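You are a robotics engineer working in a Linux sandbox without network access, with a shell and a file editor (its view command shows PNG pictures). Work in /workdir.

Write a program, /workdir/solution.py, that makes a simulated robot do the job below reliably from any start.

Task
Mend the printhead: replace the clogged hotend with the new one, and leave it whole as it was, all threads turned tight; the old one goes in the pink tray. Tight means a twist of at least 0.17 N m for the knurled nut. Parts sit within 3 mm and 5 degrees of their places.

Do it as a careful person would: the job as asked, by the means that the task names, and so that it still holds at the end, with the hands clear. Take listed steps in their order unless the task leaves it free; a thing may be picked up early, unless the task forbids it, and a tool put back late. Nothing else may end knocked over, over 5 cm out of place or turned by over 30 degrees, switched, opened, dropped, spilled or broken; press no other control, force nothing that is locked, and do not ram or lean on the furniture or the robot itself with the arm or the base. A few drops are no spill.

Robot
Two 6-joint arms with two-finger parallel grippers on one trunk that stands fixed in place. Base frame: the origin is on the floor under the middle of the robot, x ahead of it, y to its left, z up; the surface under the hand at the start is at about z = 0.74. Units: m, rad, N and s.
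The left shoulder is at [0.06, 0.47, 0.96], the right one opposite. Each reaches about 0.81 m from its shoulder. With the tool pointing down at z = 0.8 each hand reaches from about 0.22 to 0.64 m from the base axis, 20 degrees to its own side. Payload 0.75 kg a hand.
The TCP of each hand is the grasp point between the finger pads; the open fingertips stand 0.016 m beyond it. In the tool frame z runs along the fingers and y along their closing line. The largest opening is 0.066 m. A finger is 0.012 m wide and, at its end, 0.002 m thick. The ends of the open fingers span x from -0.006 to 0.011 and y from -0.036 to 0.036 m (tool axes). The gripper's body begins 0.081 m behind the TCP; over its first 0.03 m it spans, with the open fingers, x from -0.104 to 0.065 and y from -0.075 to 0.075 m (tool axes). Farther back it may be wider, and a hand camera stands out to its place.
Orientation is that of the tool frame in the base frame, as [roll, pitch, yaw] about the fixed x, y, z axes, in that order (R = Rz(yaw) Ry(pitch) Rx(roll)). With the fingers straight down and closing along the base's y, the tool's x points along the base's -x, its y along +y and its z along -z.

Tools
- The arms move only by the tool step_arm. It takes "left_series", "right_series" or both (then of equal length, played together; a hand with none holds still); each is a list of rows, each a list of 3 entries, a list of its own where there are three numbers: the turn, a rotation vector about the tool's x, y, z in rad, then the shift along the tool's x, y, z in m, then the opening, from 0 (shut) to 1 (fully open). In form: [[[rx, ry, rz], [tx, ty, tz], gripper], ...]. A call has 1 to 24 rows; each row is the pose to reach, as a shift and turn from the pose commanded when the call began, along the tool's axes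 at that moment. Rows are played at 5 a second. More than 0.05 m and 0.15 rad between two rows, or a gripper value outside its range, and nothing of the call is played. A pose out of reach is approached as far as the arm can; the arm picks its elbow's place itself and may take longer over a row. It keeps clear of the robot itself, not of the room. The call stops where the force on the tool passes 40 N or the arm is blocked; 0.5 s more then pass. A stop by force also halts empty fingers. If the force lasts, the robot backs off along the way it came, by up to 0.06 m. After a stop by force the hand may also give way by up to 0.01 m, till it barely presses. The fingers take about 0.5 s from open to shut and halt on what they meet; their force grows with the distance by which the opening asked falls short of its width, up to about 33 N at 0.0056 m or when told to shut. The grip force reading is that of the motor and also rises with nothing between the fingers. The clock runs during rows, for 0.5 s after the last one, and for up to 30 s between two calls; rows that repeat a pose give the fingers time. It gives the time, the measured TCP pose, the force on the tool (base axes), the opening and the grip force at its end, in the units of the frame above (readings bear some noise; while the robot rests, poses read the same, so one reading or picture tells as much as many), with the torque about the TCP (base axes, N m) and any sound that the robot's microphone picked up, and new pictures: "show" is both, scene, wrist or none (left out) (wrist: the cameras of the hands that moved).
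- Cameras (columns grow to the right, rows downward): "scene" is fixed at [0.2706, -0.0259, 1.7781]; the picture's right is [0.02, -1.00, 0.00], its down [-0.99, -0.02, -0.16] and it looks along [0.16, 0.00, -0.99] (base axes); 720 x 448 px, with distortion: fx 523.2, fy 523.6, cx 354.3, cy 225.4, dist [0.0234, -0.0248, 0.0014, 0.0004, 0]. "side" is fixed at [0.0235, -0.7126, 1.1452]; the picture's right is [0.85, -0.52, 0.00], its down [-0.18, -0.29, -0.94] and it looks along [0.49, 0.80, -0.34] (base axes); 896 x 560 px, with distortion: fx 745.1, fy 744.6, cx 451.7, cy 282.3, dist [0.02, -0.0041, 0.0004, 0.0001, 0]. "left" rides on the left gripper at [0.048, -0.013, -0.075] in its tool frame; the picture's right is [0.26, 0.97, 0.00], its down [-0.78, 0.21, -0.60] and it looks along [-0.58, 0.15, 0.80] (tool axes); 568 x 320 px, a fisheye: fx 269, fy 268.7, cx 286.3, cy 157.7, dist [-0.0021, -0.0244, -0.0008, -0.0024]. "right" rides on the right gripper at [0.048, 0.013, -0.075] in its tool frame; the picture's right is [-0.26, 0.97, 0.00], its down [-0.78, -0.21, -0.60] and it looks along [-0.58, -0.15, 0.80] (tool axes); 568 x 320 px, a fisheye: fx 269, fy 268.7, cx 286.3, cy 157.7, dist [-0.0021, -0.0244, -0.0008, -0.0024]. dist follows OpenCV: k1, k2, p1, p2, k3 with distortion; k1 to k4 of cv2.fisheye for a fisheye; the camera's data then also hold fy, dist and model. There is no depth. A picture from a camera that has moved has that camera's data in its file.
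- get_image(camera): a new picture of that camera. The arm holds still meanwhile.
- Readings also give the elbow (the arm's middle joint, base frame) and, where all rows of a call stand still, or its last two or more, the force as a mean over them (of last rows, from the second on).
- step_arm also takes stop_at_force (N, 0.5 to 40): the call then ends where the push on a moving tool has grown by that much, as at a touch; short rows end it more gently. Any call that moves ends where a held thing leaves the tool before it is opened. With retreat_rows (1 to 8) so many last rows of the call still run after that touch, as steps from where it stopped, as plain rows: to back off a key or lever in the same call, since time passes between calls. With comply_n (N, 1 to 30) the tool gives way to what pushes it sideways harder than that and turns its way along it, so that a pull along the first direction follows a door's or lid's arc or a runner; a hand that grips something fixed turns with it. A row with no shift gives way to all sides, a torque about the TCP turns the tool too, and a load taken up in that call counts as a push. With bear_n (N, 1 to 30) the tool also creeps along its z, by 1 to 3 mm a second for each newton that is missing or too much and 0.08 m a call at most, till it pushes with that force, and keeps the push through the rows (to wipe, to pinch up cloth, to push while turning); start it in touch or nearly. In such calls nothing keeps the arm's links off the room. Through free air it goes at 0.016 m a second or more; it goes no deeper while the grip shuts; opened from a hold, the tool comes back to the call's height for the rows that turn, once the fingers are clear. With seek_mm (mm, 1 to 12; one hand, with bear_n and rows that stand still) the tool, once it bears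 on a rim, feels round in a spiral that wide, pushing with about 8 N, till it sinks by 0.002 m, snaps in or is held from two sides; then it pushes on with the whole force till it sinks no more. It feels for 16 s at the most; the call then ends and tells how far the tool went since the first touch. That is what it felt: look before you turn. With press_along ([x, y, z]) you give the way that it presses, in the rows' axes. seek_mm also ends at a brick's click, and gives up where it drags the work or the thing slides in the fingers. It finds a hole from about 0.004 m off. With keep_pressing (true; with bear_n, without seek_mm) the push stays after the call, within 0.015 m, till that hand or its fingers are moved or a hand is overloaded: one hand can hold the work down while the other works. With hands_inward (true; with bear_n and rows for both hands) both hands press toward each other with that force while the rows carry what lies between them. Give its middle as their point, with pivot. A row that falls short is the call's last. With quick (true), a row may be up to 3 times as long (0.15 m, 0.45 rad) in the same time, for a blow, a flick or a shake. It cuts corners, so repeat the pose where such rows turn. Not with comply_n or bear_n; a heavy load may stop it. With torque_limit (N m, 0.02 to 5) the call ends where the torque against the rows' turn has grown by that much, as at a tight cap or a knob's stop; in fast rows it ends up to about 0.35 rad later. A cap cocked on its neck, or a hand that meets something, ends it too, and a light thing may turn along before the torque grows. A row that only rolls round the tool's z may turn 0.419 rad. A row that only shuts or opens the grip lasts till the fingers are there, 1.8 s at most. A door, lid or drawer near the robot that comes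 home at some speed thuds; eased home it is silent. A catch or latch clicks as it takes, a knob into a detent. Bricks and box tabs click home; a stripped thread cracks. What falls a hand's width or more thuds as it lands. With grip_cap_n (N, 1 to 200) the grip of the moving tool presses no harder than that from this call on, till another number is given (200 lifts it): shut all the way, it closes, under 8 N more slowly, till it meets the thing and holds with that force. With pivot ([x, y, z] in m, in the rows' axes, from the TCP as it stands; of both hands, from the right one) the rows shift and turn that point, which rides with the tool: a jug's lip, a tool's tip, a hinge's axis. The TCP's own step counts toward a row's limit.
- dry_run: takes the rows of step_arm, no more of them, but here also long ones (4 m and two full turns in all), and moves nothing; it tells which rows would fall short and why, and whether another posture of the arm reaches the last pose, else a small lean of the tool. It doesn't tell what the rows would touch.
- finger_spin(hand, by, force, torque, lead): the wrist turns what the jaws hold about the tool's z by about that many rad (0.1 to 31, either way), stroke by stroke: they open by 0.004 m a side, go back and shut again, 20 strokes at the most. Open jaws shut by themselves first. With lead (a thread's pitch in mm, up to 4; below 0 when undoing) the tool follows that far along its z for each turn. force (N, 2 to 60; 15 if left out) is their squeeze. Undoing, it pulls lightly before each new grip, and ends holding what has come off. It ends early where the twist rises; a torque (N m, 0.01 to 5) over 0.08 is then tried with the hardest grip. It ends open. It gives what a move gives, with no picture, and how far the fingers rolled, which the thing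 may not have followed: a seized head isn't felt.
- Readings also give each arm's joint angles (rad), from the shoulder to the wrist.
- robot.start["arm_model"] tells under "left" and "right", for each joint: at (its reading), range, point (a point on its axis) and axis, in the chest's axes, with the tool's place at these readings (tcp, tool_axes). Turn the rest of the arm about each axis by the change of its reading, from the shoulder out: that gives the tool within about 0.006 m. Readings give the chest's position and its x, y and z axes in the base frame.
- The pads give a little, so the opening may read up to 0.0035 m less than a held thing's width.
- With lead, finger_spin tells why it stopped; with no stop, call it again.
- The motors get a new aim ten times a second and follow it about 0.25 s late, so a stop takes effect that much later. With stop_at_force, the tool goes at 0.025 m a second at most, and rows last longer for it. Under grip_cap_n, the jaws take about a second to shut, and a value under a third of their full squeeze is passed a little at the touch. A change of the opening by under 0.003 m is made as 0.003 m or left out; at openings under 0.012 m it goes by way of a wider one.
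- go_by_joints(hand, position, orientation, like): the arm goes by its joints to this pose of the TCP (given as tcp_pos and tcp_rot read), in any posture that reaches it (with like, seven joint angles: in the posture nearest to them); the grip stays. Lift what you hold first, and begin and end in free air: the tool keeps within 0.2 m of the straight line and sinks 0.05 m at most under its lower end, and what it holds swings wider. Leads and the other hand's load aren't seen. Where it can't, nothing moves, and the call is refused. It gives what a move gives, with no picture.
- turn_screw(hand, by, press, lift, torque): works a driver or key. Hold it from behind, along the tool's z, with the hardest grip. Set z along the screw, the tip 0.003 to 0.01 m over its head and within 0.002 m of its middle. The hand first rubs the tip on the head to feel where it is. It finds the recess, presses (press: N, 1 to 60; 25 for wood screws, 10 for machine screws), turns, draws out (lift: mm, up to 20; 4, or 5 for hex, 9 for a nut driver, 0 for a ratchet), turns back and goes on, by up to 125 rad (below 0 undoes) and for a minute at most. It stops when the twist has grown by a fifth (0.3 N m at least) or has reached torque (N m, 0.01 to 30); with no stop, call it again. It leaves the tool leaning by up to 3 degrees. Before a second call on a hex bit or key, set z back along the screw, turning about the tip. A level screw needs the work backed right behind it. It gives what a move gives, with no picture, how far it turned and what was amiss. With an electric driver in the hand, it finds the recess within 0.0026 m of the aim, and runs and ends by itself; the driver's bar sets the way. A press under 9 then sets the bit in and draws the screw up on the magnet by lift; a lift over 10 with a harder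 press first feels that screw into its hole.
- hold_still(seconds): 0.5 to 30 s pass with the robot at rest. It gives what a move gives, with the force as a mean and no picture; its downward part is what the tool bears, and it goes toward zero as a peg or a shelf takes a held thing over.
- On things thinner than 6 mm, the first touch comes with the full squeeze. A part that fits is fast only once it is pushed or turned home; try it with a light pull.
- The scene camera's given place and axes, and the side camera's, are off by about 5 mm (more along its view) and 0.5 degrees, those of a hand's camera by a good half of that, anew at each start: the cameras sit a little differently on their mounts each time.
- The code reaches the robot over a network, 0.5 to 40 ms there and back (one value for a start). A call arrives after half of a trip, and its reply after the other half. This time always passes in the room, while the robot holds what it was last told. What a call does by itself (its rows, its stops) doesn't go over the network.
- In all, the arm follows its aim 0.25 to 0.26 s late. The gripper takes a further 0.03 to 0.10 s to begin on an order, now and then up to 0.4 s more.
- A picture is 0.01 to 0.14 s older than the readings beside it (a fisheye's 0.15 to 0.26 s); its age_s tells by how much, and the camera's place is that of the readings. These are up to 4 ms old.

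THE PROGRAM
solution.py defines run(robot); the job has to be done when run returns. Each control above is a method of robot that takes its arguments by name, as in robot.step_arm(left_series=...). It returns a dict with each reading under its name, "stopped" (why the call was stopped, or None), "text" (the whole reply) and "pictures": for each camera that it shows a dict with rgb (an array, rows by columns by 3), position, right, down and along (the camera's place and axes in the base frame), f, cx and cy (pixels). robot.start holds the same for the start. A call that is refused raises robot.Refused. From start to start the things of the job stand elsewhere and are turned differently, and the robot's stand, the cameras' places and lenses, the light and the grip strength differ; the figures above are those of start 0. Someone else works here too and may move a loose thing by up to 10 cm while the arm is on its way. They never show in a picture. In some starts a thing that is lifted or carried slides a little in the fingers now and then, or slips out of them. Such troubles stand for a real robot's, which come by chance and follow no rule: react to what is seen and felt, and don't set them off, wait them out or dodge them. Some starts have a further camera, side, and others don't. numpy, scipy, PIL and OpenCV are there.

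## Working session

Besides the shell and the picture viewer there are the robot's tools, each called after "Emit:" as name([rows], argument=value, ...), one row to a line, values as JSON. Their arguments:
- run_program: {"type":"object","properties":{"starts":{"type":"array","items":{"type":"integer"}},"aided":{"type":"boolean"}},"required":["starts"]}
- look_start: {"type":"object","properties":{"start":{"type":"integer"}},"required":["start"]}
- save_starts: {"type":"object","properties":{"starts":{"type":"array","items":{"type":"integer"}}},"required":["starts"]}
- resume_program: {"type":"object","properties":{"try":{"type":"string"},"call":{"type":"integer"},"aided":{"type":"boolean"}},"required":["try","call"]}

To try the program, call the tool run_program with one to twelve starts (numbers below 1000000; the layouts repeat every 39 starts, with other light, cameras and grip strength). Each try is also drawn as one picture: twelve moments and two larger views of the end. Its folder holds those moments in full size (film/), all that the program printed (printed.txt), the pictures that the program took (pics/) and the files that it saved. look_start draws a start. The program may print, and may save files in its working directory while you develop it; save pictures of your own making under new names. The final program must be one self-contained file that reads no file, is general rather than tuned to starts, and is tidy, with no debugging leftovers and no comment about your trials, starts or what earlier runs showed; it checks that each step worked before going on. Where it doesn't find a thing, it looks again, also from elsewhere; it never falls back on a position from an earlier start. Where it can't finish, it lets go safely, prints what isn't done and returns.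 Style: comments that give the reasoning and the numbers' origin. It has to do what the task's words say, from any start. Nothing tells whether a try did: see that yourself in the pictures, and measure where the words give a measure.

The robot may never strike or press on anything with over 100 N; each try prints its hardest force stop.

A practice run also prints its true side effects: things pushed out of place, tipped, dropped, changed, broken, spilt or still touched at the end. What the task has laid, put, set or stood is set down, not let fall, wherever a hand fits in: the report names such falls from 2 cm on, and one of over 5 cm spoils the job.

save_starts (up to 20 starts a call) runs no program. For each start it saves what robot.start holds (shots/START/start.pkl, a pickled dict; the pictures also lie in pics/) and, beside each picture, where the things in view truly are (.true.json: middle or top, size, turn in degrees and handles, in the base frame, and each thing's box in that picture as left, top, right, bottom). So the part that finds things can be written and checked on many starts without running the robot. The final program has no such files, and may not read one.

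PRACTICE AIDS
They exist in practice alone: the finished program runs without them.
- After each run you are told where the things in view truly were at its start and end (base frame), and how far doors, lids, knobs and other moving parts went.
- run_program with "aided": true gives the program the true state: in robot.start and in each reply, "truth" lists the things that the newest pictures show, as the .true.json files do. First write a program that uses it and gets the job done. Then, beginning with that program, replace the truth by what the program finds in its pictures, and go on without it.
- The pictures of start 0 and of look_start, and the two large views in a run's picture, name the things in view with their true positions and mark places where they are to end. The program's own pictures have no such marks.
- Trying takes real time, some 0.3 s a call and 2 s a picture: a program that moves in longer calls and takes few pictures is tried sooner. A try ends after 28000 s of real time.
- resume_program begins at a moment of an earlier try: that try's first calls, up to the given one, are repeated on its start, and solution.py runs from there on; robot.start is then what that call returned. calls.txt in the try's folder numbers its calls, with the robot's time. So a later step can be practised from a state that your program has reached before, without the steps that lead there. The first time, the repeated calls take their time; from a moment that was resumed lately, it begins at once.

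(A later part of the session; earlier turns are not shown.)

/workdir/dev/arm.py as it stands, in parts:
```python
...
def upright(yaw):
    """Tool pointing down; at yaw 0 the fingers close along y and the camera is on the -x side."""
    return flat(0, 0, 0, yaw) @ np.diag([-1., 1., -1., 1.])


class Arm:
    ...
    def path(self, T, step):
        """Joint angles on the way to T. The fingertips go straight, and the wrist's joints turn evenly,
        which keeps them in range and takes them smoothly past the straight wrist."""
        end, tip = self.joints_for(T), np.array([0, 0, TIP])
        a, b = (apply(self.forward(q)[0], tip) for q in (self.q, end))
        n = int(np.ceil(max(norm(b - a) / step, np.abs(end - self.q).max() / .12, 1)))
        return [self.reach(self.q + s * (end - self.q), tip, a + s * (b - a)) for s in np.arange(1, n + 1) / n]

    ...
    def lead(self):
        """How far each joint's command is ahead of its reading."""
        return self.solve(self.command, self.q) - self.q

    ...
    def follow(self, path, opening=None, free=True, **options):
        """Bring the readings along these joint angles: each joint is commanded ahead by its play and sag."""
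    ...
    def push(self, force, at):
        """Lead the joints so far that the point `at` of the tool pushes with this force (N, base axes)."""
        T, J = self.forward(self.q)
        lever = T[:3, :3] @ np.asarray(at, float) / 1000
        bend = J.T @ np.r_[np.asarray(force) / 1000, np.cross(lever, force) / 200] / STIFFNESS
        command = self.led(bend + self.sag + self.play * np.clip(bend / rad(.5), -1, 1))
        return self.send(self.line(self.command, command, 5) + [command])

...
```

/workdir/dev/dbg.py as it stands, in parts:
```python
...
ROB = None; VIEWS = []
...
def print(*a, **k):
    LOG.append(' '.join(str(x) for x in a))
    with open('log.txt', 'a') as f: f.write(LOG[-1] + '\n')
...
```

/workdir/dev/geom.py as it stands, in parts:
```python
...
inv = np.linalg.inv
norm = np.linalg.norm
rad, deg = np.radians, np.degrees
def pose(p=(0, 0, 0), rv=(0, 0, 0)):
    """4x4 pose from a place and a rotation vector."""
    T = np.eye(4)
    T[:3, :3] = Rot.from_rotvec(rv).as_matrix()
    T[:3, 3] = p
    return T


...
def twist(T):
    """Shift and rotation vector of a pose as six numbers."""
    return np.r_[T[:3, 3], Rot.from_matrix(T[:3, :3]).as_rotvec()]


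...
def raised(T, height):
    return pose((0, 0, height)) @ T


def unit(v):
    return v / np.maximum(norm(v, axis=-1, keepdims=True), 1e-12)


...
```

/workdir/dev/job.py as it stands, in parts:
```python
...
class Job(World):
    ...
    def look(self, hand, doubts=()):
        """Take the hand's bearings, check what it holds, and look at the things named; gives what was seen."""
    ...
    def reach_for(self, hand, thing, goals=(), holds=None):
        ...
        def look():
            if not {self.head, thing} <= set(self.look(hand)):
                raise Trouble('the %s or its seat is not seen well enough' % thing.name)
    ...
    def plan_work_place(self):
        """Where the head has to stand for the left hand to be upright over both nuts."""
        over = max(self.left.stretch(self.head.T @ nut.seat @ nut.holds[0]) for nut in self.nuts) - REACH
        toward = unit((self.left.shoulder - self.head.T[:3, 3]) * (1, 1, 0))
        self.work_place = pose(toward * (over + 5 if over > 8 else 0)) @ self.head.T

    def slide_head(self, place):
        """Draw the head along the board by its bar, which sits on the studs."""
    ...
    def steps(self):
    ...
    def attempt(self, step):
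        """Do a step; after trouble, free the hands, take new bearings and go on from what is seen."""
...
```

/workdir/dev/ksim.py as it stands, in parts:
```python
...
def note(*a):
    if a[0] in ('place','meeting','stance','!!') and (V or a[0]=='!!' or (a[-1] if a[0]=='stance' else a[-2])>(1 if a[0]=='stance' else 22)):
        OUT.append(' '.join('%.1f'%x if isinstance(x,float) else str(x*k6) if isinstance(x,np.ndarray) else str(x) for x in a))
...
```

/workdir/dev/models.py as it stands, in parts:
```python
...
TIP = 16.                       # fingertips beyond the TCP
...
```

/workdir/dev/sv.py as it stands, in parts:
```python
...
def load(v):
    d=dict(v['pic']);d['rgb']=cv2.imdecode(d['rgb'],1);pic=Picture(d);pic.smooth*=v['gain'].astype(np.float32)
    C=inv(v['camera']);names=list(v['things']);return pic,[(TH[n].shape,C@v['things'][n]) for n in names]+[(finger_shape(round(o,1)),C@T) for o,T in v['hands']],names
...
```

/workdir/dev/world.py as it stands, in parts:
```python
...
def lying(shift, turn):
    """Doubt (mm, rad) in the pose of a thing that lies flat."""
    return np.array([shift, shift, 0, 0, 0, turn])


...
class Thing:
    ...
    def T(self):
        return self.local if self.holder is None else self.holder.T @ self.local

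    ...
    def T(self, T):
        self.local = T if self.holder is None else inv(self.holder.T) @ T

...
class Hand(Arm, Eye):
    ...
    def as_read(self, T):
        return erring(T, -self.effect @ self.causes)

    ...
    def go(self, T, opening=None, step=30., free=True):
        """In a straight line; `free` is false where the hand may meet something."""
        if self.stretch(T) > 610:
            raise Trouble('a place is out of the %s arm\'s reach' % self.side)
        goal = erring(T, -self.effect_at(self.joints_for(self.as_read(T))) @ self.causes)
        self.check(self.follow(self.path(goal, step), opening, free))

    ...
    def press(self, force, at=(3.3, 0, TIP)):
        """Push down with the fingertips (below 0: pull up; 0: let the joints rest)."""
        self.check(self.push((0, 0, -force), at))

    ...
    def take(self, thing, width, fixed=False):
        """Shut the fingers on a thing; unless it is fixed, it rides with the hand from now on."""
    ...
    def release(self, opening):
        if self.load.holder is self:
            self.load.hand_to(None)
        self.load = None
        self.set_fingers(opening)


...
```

```bash
cd /workdir; for s in 1 8; do echo "## $s"; sed -n '/^== 10/,/^== 12/p' runs/030_start$s/log.txt | grep -E "^==|tight|stop |nut \[|insert|heard|seat" | cut -c1-150; sed -n '/^== 14/,$p' runs/030_start$s/log.txt | grep -E "^==|press|insert|heard|seat|truth" | cut -c1-250; done
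```

```text
## 1
== 10 call 359 t 540 cpu 42: tighten the left nut
  378 insert 0 [-0.5 -0.1  5.4 -0.1  0.3  0.2]
  379 inserted [-0.1  0.4  5.6 -0.9 -0.2  0.6]
  383 nut [-33.8   0.1  58.7] head [ 2.6 -0.6  0.  -0.  -0.  -0.2]
  383 seat left nut [ 0.2  0.1  5.7 -0.  -0.   0. ]
  401 nut [-33.8   0.4  56.8] head [ 2.8 -0.7  0.  -0.  -0.   0.1]
  401 seat left nut [ 0.2  0.4  3.8 -0.  -0.   0. ]
  416 nut [-33.9   0.2  55.2] head [ 2.9 -1.   0.  -0.  -0.  -0.1]
  416 seat left nut [ 0.1  0.2  2.2 -0.  -0.   0. ]
  425 nut [-33.7   0.3  54.8] head [ 2.9 -0.9  0.  -0.  -0.   0. ]
  425 seat left nut [ 0.3  0.3  1.8 -0.  -0.   0. ]
  440 nut [-33.6   0.3  54.2] head [ 2.9 -0.9  0.  -0.  -0.   0. ]
  440 seat left nut [0.4 0.3 1.2 0.  0.  0. ]
  452 stop -138.35 0.09
  454 tight -138.36 -1.76 -0.19 [-3.5  4.3  6.7]
  455 tight -139.65 -2.47 -0.27 [-2.1  0.9  7.9]
  456 tight -141.69 -2.42 -0.33 [ 0.3 -0.9  8.1]
  457 tight -143.38 -2.73 -0.40 [ 3.1 -3.6  7.2]
  461 seat left nut [ 0.3  0.3  0.1 -0.1  0.4 -0. ]
   truth new hotend [  0.  -17.6  36. ] 0/0; clamp bar [ 0.  -0.7 49. ] -1/0; fan duct [ -70.7 -116.6    8. ] -1/0; knurled nut [-33.9   0.8  61. ] -6
== 11 call 461 t 723 cpu 46: tighten the right nut
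  483 insert 0 [ 0.2  0.6  5.  -0.2  0.1  0.5]
  484 inserted [ 0.2  0.1  4.9 -0.8  0.1  0.6]
  488 nut [34.3  0.5 59.1] head [ 2.  -0.9  0.  -0.  -0.   0.2]
  488 seat right nut [ 0.3  0.5  6.1  0.  -0.  -0. ]
  508 nut [34.1  0.4 57.6] head [ 2.3 -1.   0.  -0.  -0.   0.2]
  508 seat right nut [0.1 0.4 4.6 0.  0.  0. ]
  536 nut [34.1  0.3 55. ] head [ 2.1 -1.6  0.  -0.  -0.  -0.3]
  536 seat right nut [0.1 0.3 2.  0.  0.  0. ]
  551 nut [34.1  0.4 53.7] head [ 2.4 -1.5  0.  -0.  -0.  -0.6]
  551 seat right nut [0.1 0.4 0.7 0.  0.  0. ]
  564 stop -129.28 0.15
  566 tight -129.18 -2.67 -0.23 [ 2.1 -2.2  5.3]
  567 tight -131.06 -2.79 -0.27 [ 9.6 -7.9  7.9]
  568 tight -132.70 -3.14 -0.36 [ 7.6 -8.1  7.3]
  569 tight -134.38 -3.47 -0.37 [ 8.4 -7.8  8.7]
  573 seat right nut [ 0.1  0.2 -0.3 -0.4  0.3  0. ]
   truth new hotend [  0.4 -17.6  36. ] 0/0; fan duct [ -67.9 -117.1    8. ] 0/0; knurled nut [34.  -0.1 61. ] -25/0; head cover [-176.8   88.2   24. 
== 12 call 573 t 918 cpu 51: slide the head back to its place
== 14 call 597 t 946 cpu 53: snap the cover on
  620 insert 0 [ 0.1 -0.1  2.  -0.1 -0.   0. ]
  621 inserted [-0.1  0.   1.8 -0.  -0.   0.1]
  622 press 3 [-2.8  2.4  7.2] [ 0.2  0.1  1.5 -0.  -0.1  0.1]
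  623 press 6 [-7.1  4.8 10. ] [-0.1  0.2  1.4 -0.2 -0.   0.2]
   [624] heard: snap
  624 press 9 [ 1.7 -2.  14.7] [-0.1  0.   0.1 -0.3 -0.   0.3]
  625 press 12 [ 7.2 -5.7 22.4] [-0.1  0.1  0.  -0.3 -0.   0.3]
  629 seat cover [ 0.1 -0.   0.3  0.2 -0.1  0.4]
   truth head cover [ 0.1  0.8 53. ] 0/0
== 15 call 629 t 979 cpu 56: take the hands clear
   truth 
== finished call 633 t 985 cpu 56
## 8
== 10 call 322 t 455 cpu 44: tighten the left nut
  337 insert 0 [-0.3  0.1  6.  -0.2  0.  -0.1]
  338 inserted [-0.3 -0.   6.3 -0.9 -0.9  0.2]
  342 nut [-33.6  -0.   58.7] head [ 1.  -1.  -0.  -0.  -0.  -0.2]
  342 seat left nut [ 0.4 -0.   5.7  0.   0.  -0. ]
  358 nut [-33.4  -0.   56.7] head [ 1.4 -1.2 -0.  -0.  -0.  -0.3]
  358 seat left nut [ 0.6 -0.   3.7 -0.  -0.  -0. ]
  371 nut [-33.7   0.1  54.8] head [ 1.4 -1.2 -0.  -0.  -0.  -0.2]
  371 seat left nut [ 0.3  0.1  1.8 -0.   0.  -0. ]
  387 nut [-33.6   0.1  54. ] head [ 1.5 -1.1 -0.  -0.  -0.  -0.3]
  387 seat left nut [ 0.4  0.1  1.  -0.  -0.   0. ]
  402 nut [-33.7  -0.   53.1] head [ 1.4 -1.  -0.  -0.  -0.  -0.4]
  402 seat left nut [ 0.3 -0.   0.1 -0.   0.   0. ]
  412 stop -116.19 0.15
  414 tight -116.44 -1.97 -0.12 [-3.4  2.3 10.2]
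  415 tight -117.78 -2.64 -0.28 [ 3.1 -3.6 12.7]
  416 tight -119.51 -2.91 -0.26 [ 2.  -3.2 12.2]
  417 tight -121.27 -3.15 -0.40 [-4.3  2.  10.4]
  418 tight -123.07 -3.35 -0.45 [-3.7  2.3  9.5]
  422 seat left nut [-0.3  0.5  1.  -0.6 -0.5  0. ]
   truth new hotend [ -0.4 -18.   36. ] -1/0; fan duct [-187.3   -9.7    8. ] 0/0; knurled nut [-34.1   0.6  61. ] 39/0
== 11 call 422 t 669 cpu 47: tighten the right nut
  443 insert 0 [ 0.3  0.5  5.5 -0.2  0.2  0.2]
  444 inserted [-0.3  0.2  5.2  0.3 -0.4 -0.4]
  448 nut [34.3  0.1 58.6] head [ 2.4 -0.8 -0.  -0.  -0.  -0.4]
  448 seat right nut [ 0.3  0.1  5.6  0.  -0.  -0. ]
  466 nut [34.4  0.1 56.9] head [ 2.3 -0.5 -0.  -0.  -0.  -0.3]
  466 seat right nut [ 0.4  0.1  3.9 -0.   0.  -0. ]
  482 nut [34.4  0.1 55.4] head [ 2.3 -0.4 -0.  -0.  -0.  -0.2]
  482 seat right nut [ 0.4  0.1  2.4  0.  -0.  -0. ]
  492 nut [34.4  0.2 54.9] head [ 2.  -0.4 -0.  -0.  -0.  -0.2]
  492 seat right nut [ 0.4  0.2  1.9  0.  -0.  -0. ]
  508 nut [34.6  0.3 54.2] head [ 2.1 -0.3 -0.  -0.  -0.  -0.2]
  508 seat right nut [ 0.6  0.3  1.2 -0.   0.  -0. ]
  520 stop -126.50 0.09
  522 tight -126.89 -2.22 -0.17 [-1.2 -0.1  7.6]
  523 tight -128.88 -2.22 -0.25 [ 0.3 -1.2  6.7]
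  524 tight -130.51 -2.59 -0.34 [ 1.5 -1.4  8.4]
  525 tight -132.02 -3.09 -0.32 [-4.9  3.5  6.1]
  526 tight -133.94 -3.17 -0.34 [-3.5  2.7  7. ]
  527 tight -135.90 -3.21 -0.39 [-3.5  4.   7.2]
  528 tight -137.82 -3.29 -0.39 [-3.7  2.1  5.7]
  532 seat right nut [-0.1  0.7  0.7 -0.6  0.1  0. ]
   truth fan duct [-188.3  -11.7    8. ] 0/0; knurled nut [-34.1  -0.4  61. ] 39/0; knurled nut [33.9  0.4 61. ] 17/0; head cover [-176.8   78.1   24.
== 12 call 532 t 865 cpu 51: slide the head back to its place
== 14 call 569 t 904 cpu 52: snap the cover on
  591 insert 0 [ 0.3  0.9  2.4  0.3 -0.2 -0. ]
  592 inserted [ 0.4  0.9  2.1  0.3 -0.2 -0. ]
  593 press 3 [ 1.2 -1.4  7.2] [ 0.4  0.9  2.   0.3 -0.2 -0. ]
  594 press 6 [ 1.4 -1.6 11.5] [ 0.4  0.8  1.3  0.3 -0.3 -0. ]
   [595] heard: snap
  595 press 9 [ 2.9 -2.3 17.1] [ 0.3  0.8  0.3  0.5 -0.2 -0.1]
  596 press 12 [ 4.7 -4.6 21.9] [ 0.3  0.9  0.3  0.5 -0.3 -0.1]
  600 seat cover [ 0.3  0.5  0.4  0.6  0.  -0.1]
   truth 
== 15 call 600 t 934 cpu 54: take the hands clear
   truth 
== finished call 604 t 944 cpu 54
```

```bash
cd /workdir; sed -n '/^== 12/,$p' runs/030_start20/log.txt | head -30 | cut -c1-220; echo; sed -n '/^== 7/,$p' runs/030_start31/log.txt | head -60 | cut -c1-220; python3 dev/sv.py 30,20 "[752,753,754,755,756,757]" 1 2
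```

```text
== 12 call 749 t 1140 cpu 61: slide the head back to its place
    753 l new 0.81/312 cov 0.99/477 duct 0.85/434 [-0.9  1.1  0.  -0.   0.   0.5] nL 0.45/115 nR 0.96/93 bar 0.81/126 brd 0.83/188 head 0.71/599 | cam 0.7 0.4 w 0.79 m 1072
    755 l new 0.71/192 cov 0.98/399 duct 0.83/349 [-0.9  1.1  0.   0.   0.   1.2] nL 0.59/156 nR 0.66/80 bar 0.91/143 brd 0.87/126 head 0.71/469 | cam 0.6 0.2 w 0.78 m 1025
  756 settle 1 [ 1.8  1.2 -1.6  0.4 -0.1  0.8] [0.3 0.1 0.7 0.2 0.2 0.8]
   [758] stops so far: 1, the hardest at 40 N | stopped in row 5 (left hand): the force on the tool passed its limit at 40 N (the readings are from after the stop); the commanded pose is now the measured one
  758 !! the left arm was stopped: stopped in row 5 (left hand): the force on the tool passed its limit at 40 N (the readings are from after the stop); the commanded pose is now the measured one
   [759] stops so far: 1, the hardest at 40 N
   [760] stops so far: 1, the hardest at 40 N
   [761] stops so far: 1, the hardest at 40 N
   [762] stops so far: 1, the hardest at 40 N
   [763] stops so far: 1, the hardest at 40 N
    764 l new 0.73/238 cov 0.82/68 nL 0.70/173 nR 0.84/220 bar 0.60/81 brd 0.90/386 head 0.83/1133 [ 2.9 -1.6 -0.   0.  -0.   0.3] | cam 1.4 0.3 w 0.80 m 887
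   [765] stops so far: 1, the hardest at 40 N
    766 l new 0.77/271 cov 0.95/442 duct 0.86/425 nL 0.51/132 nR 0.98/90 bar 0.90/139 brd 0.86/194 head 0.73/595 | cam 1.2 0.4 w 0.79 m 1109
   [767] stops so far: 1, the hardest at 40 N
    768 l new 0.74/202 cov 0.98/383 duct 0.81/339 nL 0.58/156 nR 0.67/72 bar 0.87/138 brd 0.88/131 head 0.73/488 | cam 0.7 0.1 w 0.78 m 1026
   [769] stops so far: 1, the hardest at 40 N
  769 settle 1 [ 1.6 -1.  -0.4 -0.1 -0.   0.5] [ 0.8 -0.6  0.7  0.   0.1  0.3]
   [770] stops so far: 1, the hardest at 40 N
   [771] stops so far: 2, the hardest at 40 N | stopped in row 5 (left hand): the force on the tool passed its limit at 40 N (the readings are from after the stop); the commanded pose is now the measured one
  771 !! the left arm was stopped: stopped in row 5 (left hand): the force on the tool passed its limit at 40 N (the readings are from after the stop); the commanded pose is now the measured one
   [772] stops so far: 2, the hardest at 40 N
   [773] stops so far: 2, the hardest at 40 N
   [774] stops so far: 2, the hardest at 40 N
   [775] stops so far: 2, the hardest at 40 N
   [776] stops so far: 2, the hardest at 40 N
    777 l new 0.76/244 cov 0.98/52 nL 0.71/174 nR 0.82/212 bar 0.60/81 brd 0.88/354 head 0.87/1193 [ 1.5  0.5  0.  -0.   0.   0.2] | cam 2.2 0.3 w 0.82 m 887
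   [778] stops so far: 2, the hardest at 40 N
    779 l new 0.82/316 cov 0.94/453 duct 0.85/424 nL 0.50/130 nR 0.98/102 bar 0.78/120 brd 0.88/198 head 0.73/609 | cam 2.3 0.3 w 0.79 m 1101
   [780] stops so far: 2, the hardest at 40 N

== 7 call 254 t 393 cpu 32: lay the clogged hotend in the tray
  254 meeting 8.35 [ 99.3 -84.6   0.   -0.    0.  -31. ]
    260 l tray 0.82/86 new 1.00/178 [-1.8 -2.8  0.  -0.   0.   0.4] cov 0.79/46 [-0.5  2.5  0.   0.  -0.   0.1] nL 0.62/160 old 0.69/526 [ 0.2  1.6  0.  -0.  -0.   0.3] brd 0.92/112 head 0.78/937 [ 0.7  1.3  0.  -0.   0.
    262 l tray 0.98/41 new 1.00/99 cov 0.14/2 nL 0.85/100 old 0.68/533 brd 0.84/89 head 0.71/771 | cam 0.6 0.1 w 0.72 m 577
  263 settle 1 [ 2.   0.5  1.  -0.2  0.1 -0.3] [ 0.9 -0.1  0.6 -0.5  0.4 -0.1]
    265 l tray 1.00/26 new 1.00/13 nL 1.00/5 old 0.63/464 brd 0.84/65 head 0.70/721 | cam 0.2 0.0 w 0.68 m 363
    268 l tray 1.00/49 new 0.99/140 [-1.3 -2.6  0.  -0.   0.  -0.5] cov 0.45/9 nL 0.85/22 old 0.71/436 [-0.2 -1.9  0.1 -0.4  0.6 -0.2] brd 0.86/97 head 0.74/768 | cam 0.3 0.0 w 0.76 m 584
   [271] left hand out of reach, approached as far as the arm can: row 2 (row 2: the arm would meet the robot's body; short by 0.01 m and 0.0 rad)
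  271 !! the left arm was stopped: out of reach
    273 l tray 0.89/105 [ 1.6 -0.   0.  -0.  -0.   0. ] old 0.77/428 brd 0.99/81 head 0.78/454 | cam 2.0 0.6 w 0.78 m 483
  273 place clogged hotend 20.09 [-120.6  105.3    0.    -0.    -0.   -31.6]
    277 l new 0.81/140 old 0.81/471 brd 0.88/67 head 0.69/249 [-0.4 -1.5  0.   0.  -0.  -1.1] | cam 1.5 0.3 w 0.77 m 474
    281 l new 0.82/147 [ 1.2 -1.2  0.  -0.   0.  -0.1] old 0.87/591 brd 0.90/77 head 0.71/197 | cam 1.1 0.2 w 0.82 m 504
    285 l new 0.97/521 [-1.  -1.1 -0.  -0.   0.   0.2] duct 0.95/181 bar 0.76/232 old 0.75/259 brd 0.87/387 head 0.85/1523 | cam 0.9 0.6 w 0.86 m 1014
  285 meeting 7.71 [ 99.3 -84.6   0.    0.    0.  -31. ]
    289 l new 0.87/346 [ 0.6 -0.9 -0.  -0.   0.   1.3] nL 1.00/38 old 0.94/708 brd 0.88/64 head 0.83/341 | cam 0.6 0.3 w 0.88 m 621
    291 l new 0.83/131 [ 2.2 -1.6  0.  -0.   0.  -0.1] old 0.92/750 brd 0.86/60 head 0.67/212 [ 1.4  1.1  0.   0.  -0.  -0.7] | cam 0.9 0.2 w 0.83 m 477
  293 settle 2 [-2.8  1.7 -0.7  0.2  0.2  0.2] [-0.5  0.5 -0.2  0.3 -0.2  0.1]
    295 l old 0.88/726 brd 0.93/52 head 0.68/157 | cam 0.6 0.2 w 0.82 m 331
  296 settle 1 [-2.3  1.4 -1.2  0.2  0.5 -0.1] [-0.4  0.8  0.   0.1 -0.1 -0.2]
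    299 l new 0.80/113 [ 2.8 -1.4  0.  -0.   0.  -0.1] old 0.86/580 brd 0.92/70 head 0.72/220 | cam 0.5 0.0 w 0.81 m 470
   [302] left hand out of reach, approached as far as the arm can: row 3 (row 3: the arm would meet the robot's body; short by 0.007 m and 0.0 rad)
  302 !! the left arm was stopped: out of reach
    304 l tray 0.78/133 [ 1.7 -0.7  0.   0.   0.  -0.1] old 0.73/425 brd 0.95/78 head 0.78/658 | cam 1.8 0.6 w 0.76 m 480
  304 place clogged hotend 20.29 [-121.   105.6   -0.     0.     0.   -30.1]
    308 l new 0.73/143 old 0.81/485 brd 0.89/76 head 0.73/238 | cam 1.2 0.4 w 0.77 m 481
    312 l new 0.82/170 [ 1.7 -1.   0.  -0.   0.  -0.1] old 0.91/605 brd 0.91/69 head 0.69/207 | cam 1.0 0.3 w 0.83 m 522
    316 l new 0.94/486 duct 0.97/205 bar 0.75/232 old 0.77/264 brd 0.87/390 head 0.86/1530 | cam 0.7 0.2 w 0.86 m 1034
  316 meeting 7.69 [ 99.3 -84.6  -0.    0.    0.  -31. ]
    320 l new 0.87/364 [ 0.6 -1.2  0.  -0.   0.   1.5] nL 1.00/62 old 0.94/707 brd 0.93/68 head 0.80/327 | cam 0.9 0.2 w 0.88 m 647
    322 l new 0.80/141 [ 1.7 -1.2  0.   0.  -0.  -0.2] old 0.89/585 brd 0.90/55 head 0.72/242 | cam 0.8 0.3 w 0.82 m 484
  323 settle 1 [-0.7  3.4 -0.6  0.3  0.   0.4] [-0.1  0.4  0.6 -0.2 -0.4 -0.1]
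    325 l new 0.88/88 [ 2.3 -1.8  0.  -0.  -0.   0.1] old 0.88/617 brd 0.88/50 head 0.61/165 [ 1.5  1.1  0.   0.  -0.  -0.7] | cam 1.5 0.1 w 0.80 m 398
  329 settle 4 [ 0.8  1.9 -1.4  0.5  0.2  0. ] [-1.5  0.7 -1.6  0.1  0.   0. ]
    332 l new 0.72/110 [ 2.4 -1.4  0.   0.  -0.  -0.1] old 0.79/463 [-0.7  1.3  0.  -0.1  1.6  0.3] brd 0.93/75 head 0.67/205 | cam 1.3 0.2 w 0.75 m 442
   [335] left hand out of reach, approached as far as the arm can: row 3 (row 3: the arm would meet the robot's body; short by 0.008 m and 0.0 rad)
  335 !! the left arm was stopped: out of reach
    337 l tray 0.77/134 [ 1.8 -0.9 -0.  -0.   0.  -0.1] old 0.65/385 brd 0.93/79 head 0.78/734 | cam 1.7 0.4 w 0.73 m 463
  337 place clogged hotend 20.38 [-121.1  105.6   -0.    -0.     0.   -29.6]
    341 l new 0.80/145 [ 1.3 -1.1  0.   0.  -0.   0.3] old 0.78/439 brd 0.91/82 head 0.75/234 [-0.4 -1.3  0.   0.  -0.  -0.7] | cam 1.4 0.6 w 0.77 m 495
    345 l new 0.76/160 [ 1.5 -1.   0.  -0.   0.   0.2] old 0.91/582 brd 0.93/78 head 0.69/205 | cam 0.7 0.2 w 0.82 m 515
    348 l new 0.95/465 duct 0.96/194 bar 0.74/229 old 0.75/284 brd 0.87/385 head 0.86/1526 | cam 0.4 0.3 w 0.85 m 1018
  348 meeting 7.72 [ 99.3 -84.6   0.    0.    0.  -31. ]
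    351 l new 0.89/370 [ 0.8 -0.7 -0.  -0.   0.   1.4] nL 0.97/119 old 0.96/719 brd 0.92/71 head 0.81/391 | cam 0.4 0.4 w 0.89 m 710
    353 l new 0.82/155 [ 1.9 -1.2 -0.   0.  -0.   0.2] old 0.91/606 brd 0.86/59 head 0.70/234 | cam 0.4 0.2 w 0.82 m 499
  355 settle 2 [-1.6  3.3 -0.8  0.3  0.   0.3] [ 1.2 -0.   1.1 -0.7 -1.  -0.3]
    357 l new 0.83/109 [ 2.5 -1.7  0.  -0.   0.   0.1] old 0.86/535 brd 0.94/59 head 0.62/173 [ 1.6  1.3  0.  -0.   0.  -0.9] | cam 0.2 0.1 w 0.79 m 427
  359 settle 2 [-0.1  3.  -1.6  0.1  0.1 -0.3] [ 0.3 -0.4 -0.2 -0.7 -0.  -0.1]
    362 l new 0.68/115 [ 1.7 -1.4  0.  -0.   0.  -0. ] old 0.79/476 [-0.4  0.3  0.8  0.1  1.5  0. ] brd 0.87/62 head 0.71/228 | cam 0.2 0.2 w 0.74 m 432
   [365] left hand out of reach, approached as far as the arm can: row 2 (row 2: the arm would meet the robot's body; short by 0.012 m and 0.0 rad)
  365 !! the left arm was stopped: out of reach
    367 l tray 0.78/124 [ 1.8 -0.5 -0.  -0.  -0.  -0.1] old 0.70/406 brd 0.99/82 head 0.80/724 | cam 1.1 0.4 w 0.77 m 478
  367 place clogged hotend 20.36 [-121.   105.6    0.    -0.    -0.   -29.9]
    371 l new 0.70/140 old 0.81/477 brd 0.91/80 head 0.74/250 | cam 1.6 0.7 w 0.77 m 480
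    375 l new 0.78/164 [ 1.3 -1.1  0.  -0.   0.  -0. ] old 0.93/633 brd 0.89/72 head 0.72/215 | cam 0.9 0.1 w 0.84 m 520
    378 l new 0.96/496 duct 0.94/180 bar 0.77/234 old 0.77/277 brd 0.86/381 head 0.85/1502 | cam 1.1 0.4 w 0.85 m 1010
  378 meeting 7.76 [ 99.3 -84.6  -0.    0.   -0.  -31. ]
    381 l new 0.86/363 [ 0.6 -1.   0.  -0.   0.   1.4] nL 1.00/79 old 0.96/723 brd 0.95/76 head 0.78/332 | cam 1.3 0.4 w 0.89 m 673
    383 l new 0.83/136 [ 1.8 -1.3  0.  -0.  -0.   0.1] old 0.92/776 brd 0.89/56 head 0.64/203 | cam 1.5 0.1 w 0.83 m 474
  384 settle 1 [-1.4  1.3 -0.1  0.3  0.3 -0.1] [ 0.3 -0.7  1.  -0.3 -0.2 -0.1]
```

```bash
cd /workdir; sed -n '/^== 4/,/^== 5/p' runs/030_start20/log.txt | grep -vE "^    [0-9]+ l " | cut -c1-170 | head -90
```

```text
== 4 call 67 t 122 cpu 23: take the left nut off
  74 regrip [ 0.9 -1.9  2.4 -0.2 -0.3 -0. ] [-0.1 -0.3  0.2 -1.6 -7.6 -6.4]
  78 settle 3 [-1.4  0.7 -1.9  0.2 -0.1  0.1] [-0.8  0.3 -0.7  0.1 -0.  -0. ]
  81 loosen 4 0.19 1.11 [ 0.8 -0.2 10.5]
  87 nut [-34.1   0.6  54.2] head [-0.4 -0.5 -0.   0.   0.   0. ]
  87 seat left nut [-0.1  0.6  1.2 -0.  -0.  -0. ]
  87 regrip [ 0.5 -0.9  2.5  0.2 -0.2  0. ] [-0.1 -0.3  0.4 -1.6 -7.6 -6.4]
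  90 settle 2 [ 0.9 -1.2  2.3 -0.  -0.2  0.1] [ 0.2 -1.1  0.5 -0.  -0.2 -0.1]
  96 regrip [ 1.4 -1.4  0.3 -0.1 -0.6  0. ] [-0.1 -0.3  0.4 -1.6 -7.6 -6.4]
  99 settle 3 [ 1.4 -1.4  0.3 -0.1 -0.6  0. ] [ 1.  -1.1  0.1 -0.  -0.6 -0.1]
  105 regrip [ 1.7 -1.6  0.8 -0.  -0.9 -0. ] [-0.1 -0.3  0.4 -1.6 -7.6 -6.4]
  106 settle 1 [ 1.7 -1.6  0.8 -0.  -0.9 -0. ] [ 0.4 -0.3 -0.9  0.2 -0.7 -0. ]
  112 regrip [ 0.1  0.7 -2.1  0.3 -0.7  0. ] [-0.1 -0.3  0.4 -1.6 -7.6 -6.4]
  118 regrip [ 0.   0.3 -1.6  0.2 -0.6 -0. ] [-0.1 -0.3  0.4 -1.6 -7.6 -6.4]
  125 nut [-34.    0.4  58.6] head [-0.5 -0.9 -0.   0.   0.  -0. ]
  125 seat left nut [ 0.   0.4  5.6  0.  -0.   0. ]
  125 regrip [ 0.1 -0.  -1.1  0.  -0.7 -0. ] [-0.1 -0.3  0.4 -1.6 -7.6 -6.4]
  130 lifted [-1.1 -0.5  8.1 -0.6  1.4 -0.2]
  135 nut [-34.2   0.2  59. ] head [-0.4 -1.4 -0.   0.   0.   0.1]
  135 seat left nut [-0.2  0.2  6.   0.  -0.  -0. ]
  135 regrip [ 1.  -1.  -1.7 -0.  -0.7  0. ] [-0.1 -0.3  0.4 -1.6 -7.6 -6.4]
  136 settle 1 [ 1.  -1.  -1.7 -0.  -0.7  0. ] [ 0.3 -0.6  1.2  0.  -0.6  0.1]
  141 lifted [-0.5 -0.2  7.1  0.4  1.4  0. ]
  146 nut [-33.9   0.4  59. ] head [-0.4 -1.5 -0.   0.   0.   0.1]
  146 seat left nut [ 0.1  0.4  6.  -0.   0.   0. ]
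  146 regrip [ 0.7 -1.3  2.5 -0.3 -0.5 -0. ] [-0.1 -0.3  0.4 -1.6 -7.6 -6.4]
  148 settle 1 [ 0.3 -1.5  2.4 -0.4 -0.3 -0. ] [-0.2 -1.   2.2 -0.2 -0.2 -0. ]
  153 lifted [-1.7 -0.8  8.4  0.3  1.8 -0.1]
  158 nut [-34.2   0.3  59.3] head [-0.7 -1.3 -0.   0.   0.   0. ]
  158 seat left nut [-0.2  0.3  6.3  0.  -0.  -0. ]
  158 regrip [ 1.  -1.3  1.4 -0.6 -0.4  0. ] [-0.1 -0.3  0.4 -1.6 -7.6 -6.4]
  159 settle 1 [ 1.  -1.3  1.4 -0.6 -0.4  0. ] [ 0.6 -1.   0.6 -0.5 -0.4 -0. ]
  164 lifted [-1.2 -0.8  8.2  0.   1.4 -0. ]
  169 nut [-34.1   0.5  59. ] head [-0.5 -1.5 -0.   0.   0.   0.1]
  169 seat left nut [-0.1  0.5  6.  -0.   0.  -0. ]
  169 regrip [ 1.  -1.6  0.1 -0.6 -0.5 -0. ] [-0.1 -0.3  0.4 -1.6 -7.6 -6.4]
  171 settle 2 [ 1.  -1.6  0.1 -0.6 -0.5 -0. ] [ 0.1 -0.5  0.9 -0.1 -0.1  0.3]
  176 lifted [-1.9 -1.1  7.9 -0.5  1.8 -0. ]
  181 nut [-33.7   0.2  59.1] head [-0.7 -1.5 -0.   0.   0.   0.1]
  181 seat left nut [ 0.3  0.2  6.1  0.  -0.   0. ]
  181 regrip [ 0.2 -0.4 -1.6 -0.4 -0.3  0. ] [-0.1 -0.3  0.4 -1.6 -7.6 -6.4]
  186 lifted [-0.8 -0.5  7.7 -0.1  1.2  0. ]
  191 nut [-33.7   0.5  59. ] head [-0.9 -1.4 -0.   0.   0.   0.1]
  191 seat left nut [ 0.3  0.5  6.  -0.   0.   0. ]
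  191 regrip [-0.   0.3 -3.4 -0.4 -0.2 -0. ] [-0.1 -0.3  0.4 -1.6 -7.6 -6.4]
  195 settle 3 [ 1.  -1.2  2.8 -0.2 -0.1  0.1] [ 0.4 -0.1  2.3  0.2 -0.1 -0.1]
  200 lifted [-1.3 -0.5  8.6  0.6  1.5 -0. ]
  203 !! the left nut does not come off
  218 slid [ 2.5 -0.5  0.  -0.  -0.  -0.8]
  225 settle 1 [-1.7 -0.  -2.5  0.2  0.  -0.3] [ 0.2 -0.7 -1.   0.1 -0.3  0. ]
  227 nut [-33.9   0.9  59.2] head [-12.9  -8.9   0.   -0.   -0.   -0.8]
  227 seat left nut [0.1 0.9 6.2 0.  0.  0. ]
  227 regrip [ 1.7 -2.7  2.5 -0.2 -0.8 -0. ] [ -0.   -0.6   0.3  -3.4 -13.8  -7.3]
  230 settle 2 [-2.2  0.4 -1.2  0.1  0.1  0. ] [ 0.6 -0.7  0.7  0.1 -0.4 -0.2]
  233 loosen 4 0.01 -0.04 [ 3.  -2.3  9.9]
  237 lifted [-0.5  0.2  9.7  0.2  0.7 -0.1]
  239 place left nut 6.86 [-230.   -80.     0.    -0.    -0.    -1.2]
   truth new hotend [-156.3   56.5   12. ] 248/25; clamp bar [-0.2  0.  49. ] 1/0; fan duct [-214.8  -15.5    8. ] 1/0; knurled nut [-214.9  -74.5    7. ] 76/0; head cove
== 5 call 247 t 374 cpu 32: take the right nut off
```

View /workdir/v/a.png

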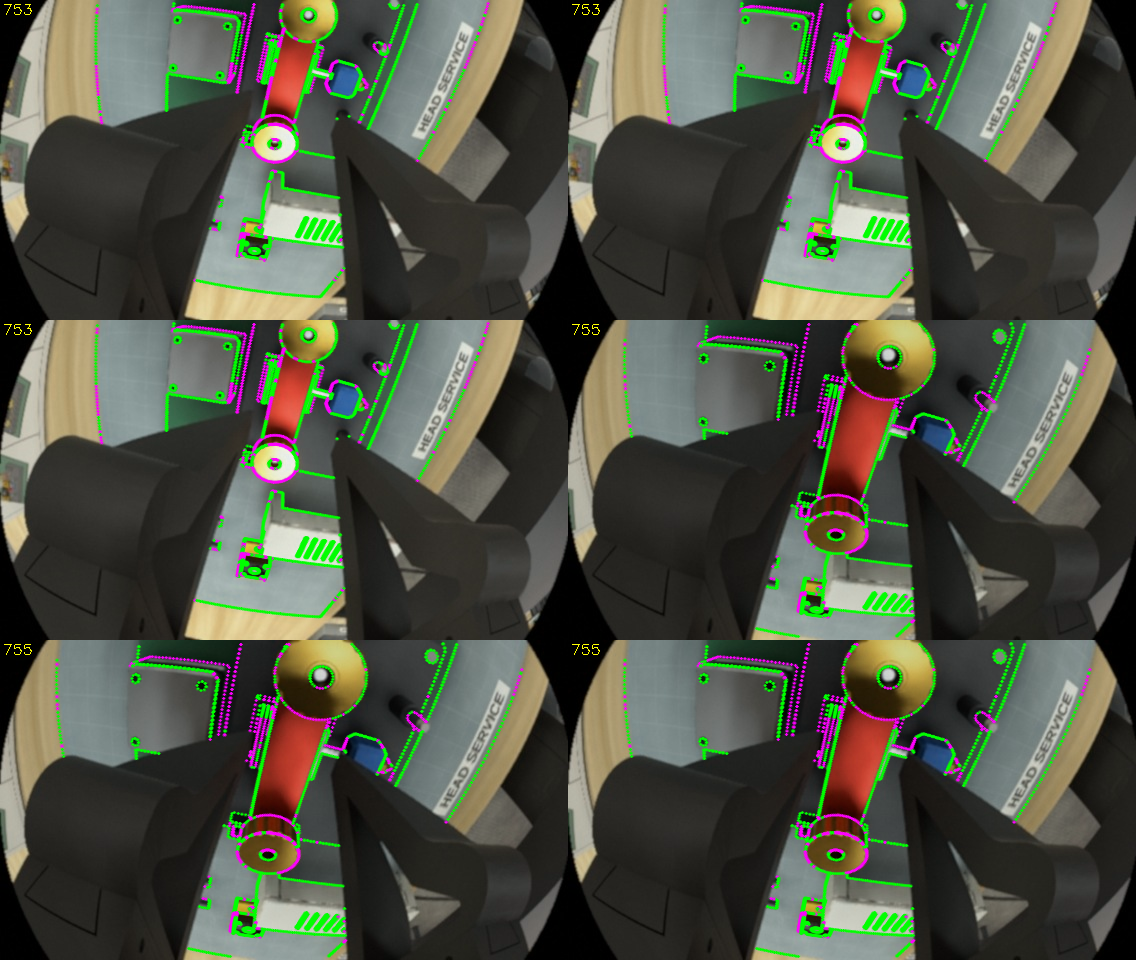

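```bash
cd /workdir; for s in 20 0 1 31 8; do echo "## $s"; grep regrip runs/030_start$s/log.txt | awk 'NR%7==1' | sed 's/regrip.*\] \[/[/' | tr '\n' ' '; echo; done; python3 - <<'E'
import pickle,glob,numpy as np
np.set_printoptions(precision=1,suppress=True,linewidth=200)
for s in (20,0,31):
  for f in sorted(glob.glob('/workdir/runs/030_start%d/state*.pkl'%s)):
    n,i,st,_=pickle.load(open(f,'rb'));L=st['L'];print(s,i,n,np.degrees(L['sag']),np.degrees(L['play']),np.degrees(L['q']),np.degrees(st['R']['sag']))
E
```

```text
## 20
  74 [-0.1 -0.3  0.2 -1.6 -7.6 -6.4]   135 [-0.1 -0.3  0.4 -1.6 -7.6 -6.4]   257 [ -0.1  -0.3   0.5  -4.6 -15.5 -11.6]   310 [ -0.1  -0.6   0.5  -2.3 -14.3 -11.6]   540 [ 0.  -0.5 -0.2  2.4  7.8 -2.3]   690 [  0.1  -0.5   0.2   0.1 -28.8 -60.2] 
## 0
  113 [ -0.1  -0.5   0.1  37.7  -8.9 -16.2]   170 [ -0.1  -0.6  -0.1  38.8  -1.3 -24.6]   244 [ -0.1  -0.7  -0.4  37.1  12.3 -17.6]   453 [ -0.1  -0.5  -0.3  31.4   0.2 -19.3]   573 [  0.   -0.6   0.1   5.6 -11.  -71.3] 
## 1
  74 [ -0.   -0.7   0.4   1.7 -25.9  -3.4]   125 [ -0.   -0.7   0.4   0.3 -25.9  -0.5]   197 [  0.   -0.7   0.7   1.9 -28.5  -1.9]   416 [  0.1  -0.4  -0.3 -12.9  -2.9  13.6]   527 [  0.   -0.6   0.5  -3.4 -15.5 -32.6] 
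## 31
  90 [  0.1  -0.5  -0.   18.1 -12.   -5.4]   141 [-0.  -0.5 -0.  23.  -8.  -6.9]   212 [ -0.1  -0.5   0.1  25.9  -8.2 -10.2] 
## 8
  73 [  0.   -0.2  -0.1 -25.7  -0.8   9.7]   144 [  0.1  -0.5   0.3 -10.7 -16.9   6.1]   342 [-0.2 -0.5 -0.3  3.7 -8.1 -8.8]   448 [ -0.    0.1  -0.2   7.2   3.4 -34.2] 
20 0 0 [ 0.1 -0.5  0.2  0.  -0.2  0.1] [0.1 0.8 0.4 0.1 0.2 0.2] [51.5 14.8 83.1  0.1 83.  51.2] [ 0.1 -0.5  0.2  0.  -0.2  0.1]
20 1 4 [ 0.1 -0.2 -0.   0.  -0.1  0.3] [0.1 0.6 0.3 0.1 0.2 0.1] [ -2.4 -16.5 118.9   0.8  77.2  -2.7] [ 0.2 -0.5 -0.   0.  -0.1  0.3]
20 2 9 [ 0.1 -0.3  0.  -0.1 -0.1  0.1] [0.1 0.7 0.3 0.1 0.1 0.1] [31.4 27.9 90.5  4.4 62.5  0.9] [ 0.2 -0.5 -0.   0.  -0.1  0.3]
20 3 49 [ 0.1 -0.2  0.1  0.  -0.2 -0.1] [0.1 0.7 0.2 0.1 0.2 0.3] [ 57.5  18.5 120.3 -42.4  35.8 -79.1] [ 0.2 -0.2 -0.2 -0.9  0.   1. ]
20 4 67 [-0.1 -0.2  0.2 -0.1 -0.1 -0.2] [0.1 0.7 0.2 0.1 0.2 0.2] [ 30.4  23.8 111.9   3.6  44.9 127. ] [ 0.2 -0.2 -0.2 -0.9  0.   1. ]
20 5 247 [-0.  -0.1  0.3 -0.2  0.  -0. ] [0.1 0.7 0.3 0.1 0.3 0.2] [ 35.1  16.8 123.9   6.5  38.3 144.5] [ 0.2 -0.2 -0.2 -0.9  0.   1. ]
20 6 325 [-0.  -0.4  0.3 -0.2 -0.1  0. ] [0.1 0.7 0.1 0.1 0.1 0.1] [ 21.6  28.4 103.2   8.   47.9 126.5] [ 0.2 -0.2 -0.2 -0.9  0.   1. ]
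20 7 343 [-0.  -0.   0.  -0.2 -0.1  0.1] [0.1 0.7 0.3 0.1 0.2 0.1] [ 41.2  11.1 134.6   1.1  33.  140.2] [ 0.2 -0.2 -0.2 -0.9  0.   1. ]
20 8 400 [ 0.1 -0.6  0.  -0.  -0.1 -0.1] [0.1 0.8 0.4 0.1 0.3 0.3] [ -4.1 -15.6 117.9   5.   76.8  -0.7] [ 0.2  0.2 -0.5 -0.2  0.2  0.4]
20 9 428 [ 0.1 -0.9 -0.  -0.  -0.1  0. ] [0.1 0.8 0.4 0.1 0.3 0.2] [48.6 49.6 56.5  4.2 76.5 55.3] [ 0.2  0.2 -0.5 -0.2  0.2  0.4]
20 10 452 [ 0.1 -0.6  0.1 -0.  -0.3 -0.1] [0.1 0.8 0.4 0.1 0.2 0.1] [ 49.2  44.9  64.5   1.6  69.7 144.8] [ 0.2  0.2 -0.5 -0.2  0.2  0.4]
20 11 632 [ 0.  -0.6 -0.3  0.   0.2  0. ] [0.1 0.7 0.3 0.1 0.2 0.2] [ 45.9  40.4  71.3   4.8  68.8 125.3] [ 0.2  0.2 -0.5 -0.2  0.2  0.4]
20 12 749 [ 0.1 -0.8  0.5 -0.  -0.5 -1.1] [0.1 1.  0.3 0.1 0.1 0.1] [  50.6   55.5   41.3    3.7   83.8 -125. ] [ 0.2  0.2 -0.5 -0.2  0.2  0.4]
0 0 0 [ 0.1 -0.5  0.2  0.  -0.2  0.1] [0.1 0.8 0.4 0.1 0.2 0.2] [41.6 10.8 80.   0.  90.1 41.5] [ 0.1 -0.5  0.2  0.  -0.2  0.1]
0 1 4 [ 0.2 -0.2  0.   0.  -0.   0.4] [0.1 0.6 0.3 0.1 0.2 0.1] [ -2.7 -16.3 118.7   0.8  77.   -3.1] [ 0.3 -0.2  0.  -0.3 -0.1  0.4]
0 2 36 [-0.1 -0.5  0.1 -0.4 -0.4  0.1] [0.1 0.7 0.4 0.3 0.4 0.2] [23.  39.7 69.2 -1.3 71.2 -2.7] [ 0.3 -0.2  0.  -0.3 -0.1  0.4]
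0 3 74 [ 0.1 -0.5  0.2 -0.1 -0.1  0.2] [0.1 0.7 0.3 0.1 0.3 0.1] [ 18.1  28.9 102.2  38.3  47.1  78.4] [ 0.  -0.3  0.1 -0.5  0.1  0.4]
0 4 92 [-0.2 -0.2 -0.1  0.3 -0.1 -0.2] [0.1 0.6 0.5 0.1 0.4 0.1] [ 26.7  20.3 117.9  -2.4  40.1 115. ] [ 0.  -0.3  0.1 -0.5  0.1  0.4]
0 5 185 [-0.1 -0.5  0.1  0.6 -0.1 -0.5] [0.1 0.7 0.6 0.2 0.4 0.1] [ 38.3  28.8 101.6  -0.2  47.9 151.5] [ 0.  -0.3  0.1 -0.5  0.1  0.4]
0 6 267 [-0.  -0.2 -0.4  0.4 -0.1 -0.3] [0.1 0.8 0.5 0.1 0.3 0.1] [ 15.7  35.7  88.1  -0.6  53.  124.4] [ 0.  -0.3  0.1 -0.5  0.1  0.4]
0 7 285 [-0.1 -0.2 -0.1  0.3 -0.  -0.3] [0.1 0.6 0.5 0.1 0.2 0.1] [ 11.   25.8 109.3   3.1  44.3   6.3] [ 0.  -0.3  0.1 -0.5  0.1  0.4]
0 8 333 [-0.1 -0.6  0.   0.7 -0.4 -0.3] [0.1 0.4 0.6 0.1 0.4 0.2] [ -4.4 -18.  119.   -0.1  77.   -6.8] [-0.3 -0.3  0.2 -0.3 -0.  -0. ]
0 9 361 [-0.2 -0.7  0.   0.6 -0.1 -0.4] [0.1 0.8 0.4 0.1 0.2 0.1] [44.4 48.  61.2  0.6 71.1 43.6] [-0.3 -0.3  0.2 -0.3 -0.  -0. ]
0 10 387 [-0.2 -0.4 -0.2  0.6  0.  -0.4] [0.1 0.7 0.6 0.1 0.2 0.1] [ 45.6  43.8  66.3  -3.   67.8 135.2] [-0.3 -0.3  0.2 -0.3 -0.  -0. ]
0 11 508 [-0.1 -0.5 -0.1  0.5 -0.  -0.6] [0.1 0.9 0.5 0.1 0.3 0.1] [ 42.2  40.1  70.7  -0.2  68.2 146.1] [-0.3 -0.3  0.2 -0.3 -0.  -0. ]
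0 12 643 [ 0.1 -0.5  0.1  0.1 -0.1 -1.2] [0.2 0.9 0.5 0.3 0.2 0.2] [ 47.7  50.2  52.   -1.7  75.4 138. ] [-0.3 -0.3  0.2 -0.3 -0.  -0. ]
31 0 0 [ 0.1 -0.5  0.2  0.  -0.2  0.1] [0.1 0.8 0.4 0.1 0.2 0.2] [52.6 19.8 76.   0.1 85.1 52.3] [ 0.1 -0.5  0.2  0.  -0.2  0.1]
31 1 4 [ 0.2 -0.2 -0.   0.  -0.1  0.3] [0.1 0.6 0.3 0.1 0.2 0.1] [ -2.5 -16.5 118.9   0.8  77.1  -2.9] [ 0.2 -0.5 -0.  -0.3 -0.1  0.3]
31 2 9 [ 0.1 -0.1 -0.2 -0.1 -0.   0.2] [0.1 0.7 0.3 0.2 0.1 0.1] [40.  23.6 97.4 -0.9 59.4  0.8] [ 0.2 -0.5 -0.  -0.3 -0.1  0.3]
31 3 47 [ 0.1 -0.3 -0.  -0.7 -0.1  0.5] [0.1 0.6 0.2 0.1 0.2 0.1] [ 23.    9.5 137.7  57.6  34.6  62.7] [ 0.1 -0.1 -0.1 -0.7 -0.1  0.7]
31 4 67 [ 0.  -0.4  0.2 -0.5 -0.1  0.3] [0.1 0.8 0.2 0.1 0.1 0.1] [ 27.3  27.6 103.7  -1.9  50.  118. ] [ 0.1 -0.1 -0.1 -0.7 -0.1  0.7]
31 5 156 [-0.  -0.4  0.   0.4 -0.2 -0.2] [0.1 0.8 0.3 0.1 0.3 0.1] [ 50.1  29.3 101.6   0.7  47.9 152.4] [ 0.1 -0.1 -0.1 -0.7 -0.1  0.7]
31 6 234 [-0.  -0.4 -0.   0.5  0.  -0.2] [0.1 0.7 0.4 0.1 0.3 0.1] [ 56.4  24.3 111.2   1.   42.6 155. ] [ 0.1 -0.1 -0.1 -0.7 -0.1  0.7]
31 7 254 [ 0.1 -0.5  0.2  0.4 -0.2 -0. ] [0.1 0.8 0.5 0.1 0.4 0.1] [ 29.7  37.4  86.4  -0.9  54.7 120.9] [ 0.1 -0.1 -0.1 -0.7 -0.1  0.7]
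```

```bash
cd /workdir; cat > /tmp/exp.py <<'E'
def EXP(job):
    import re
    hand=job.left
    for h,sg in ((job.left,1),(job.right,-1)):
      for lean in (0,25):
        for z in (770,860):
          for x in (220,260,300,340,380,420,460):
            ys=np.arange(0,-300,-20)*sg
            Ts=[]
            for y in ys:
                to=h.shoulder[:2]-(x,y)
                Ts.append(pose((x,y,z))@upright(np.arctan2(to[1],to[0])+np.pi)@pose(rv=(0,-rad(lean),0)))
            rows=[twist(inv(h.command)@T) for T in Ts]
            d=ROB.r.dry_run(**{h.side+'_series':[[r[3:].tolist(),(r[:3]/1000).tolist(),1.] for r in rows]})
            if x==300 and z==770 and lean==0: print(d['text'], list(d))
            m=re.findall(r'row (\d+)[^;]*?(body|reach|limit|joint|itself|other)',d['text'])
            print(h.side,lean,z,x,[(int(ys[int(i)-1]),w) for i,w in m][:2], len(d['text']))
    for what,step in job.steps()[:4]: job.attempt(step)
    job.plan_work_place(); job.slide_head(job.work_place)
    bar,head=job.bar,job.head
    place=job.first_place
    for up in (0,6):
        job.reach_for(hand,bar,[place@bar.seat]); hand.take(bar,bar.width,fixed=True)
        grip=inv(head.T)@hand.T; T0=hand.T; way=unit(((place@grip)-T0)[:3,3]); print('way',way*100,hand.force,deg(hand.q))
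        if up==0:
          for i in range(1,7):
            ok=hand.follow(hand.path(hand.as_read(pose(way*3*i)@T0),4),free=False); print('go',3*i,(hand.T-T0)[:3,3],hand.force,deg(hand.lead())*10,ok)
            if not ok or norm(hand.force)>30: break
        else:
          for f in (4,8,11,14,17,20,20,20):
            ok=hand.push(way*f+(0,0,up),(3.3,0,TIP)); print('push',f,(hand.T-T0)[:3,3],deg(twist(hand.T@inv(T0))[3:]),hand.force,deg(hand.lead())*10,ok)
            if not ok or norm(hand.force)>33: break
        hand.press(0); hand.release(bar.gape); hand.go(raised(hand.T,30),step=12); job.look(hand,{head:lying(5,.04)}); note('slid',twist(inv(place)@head.T))
EXPERIMENT=EXP
E
dev/build "$(cat /tmp/exp.py)"
```

```text
(no output)
```

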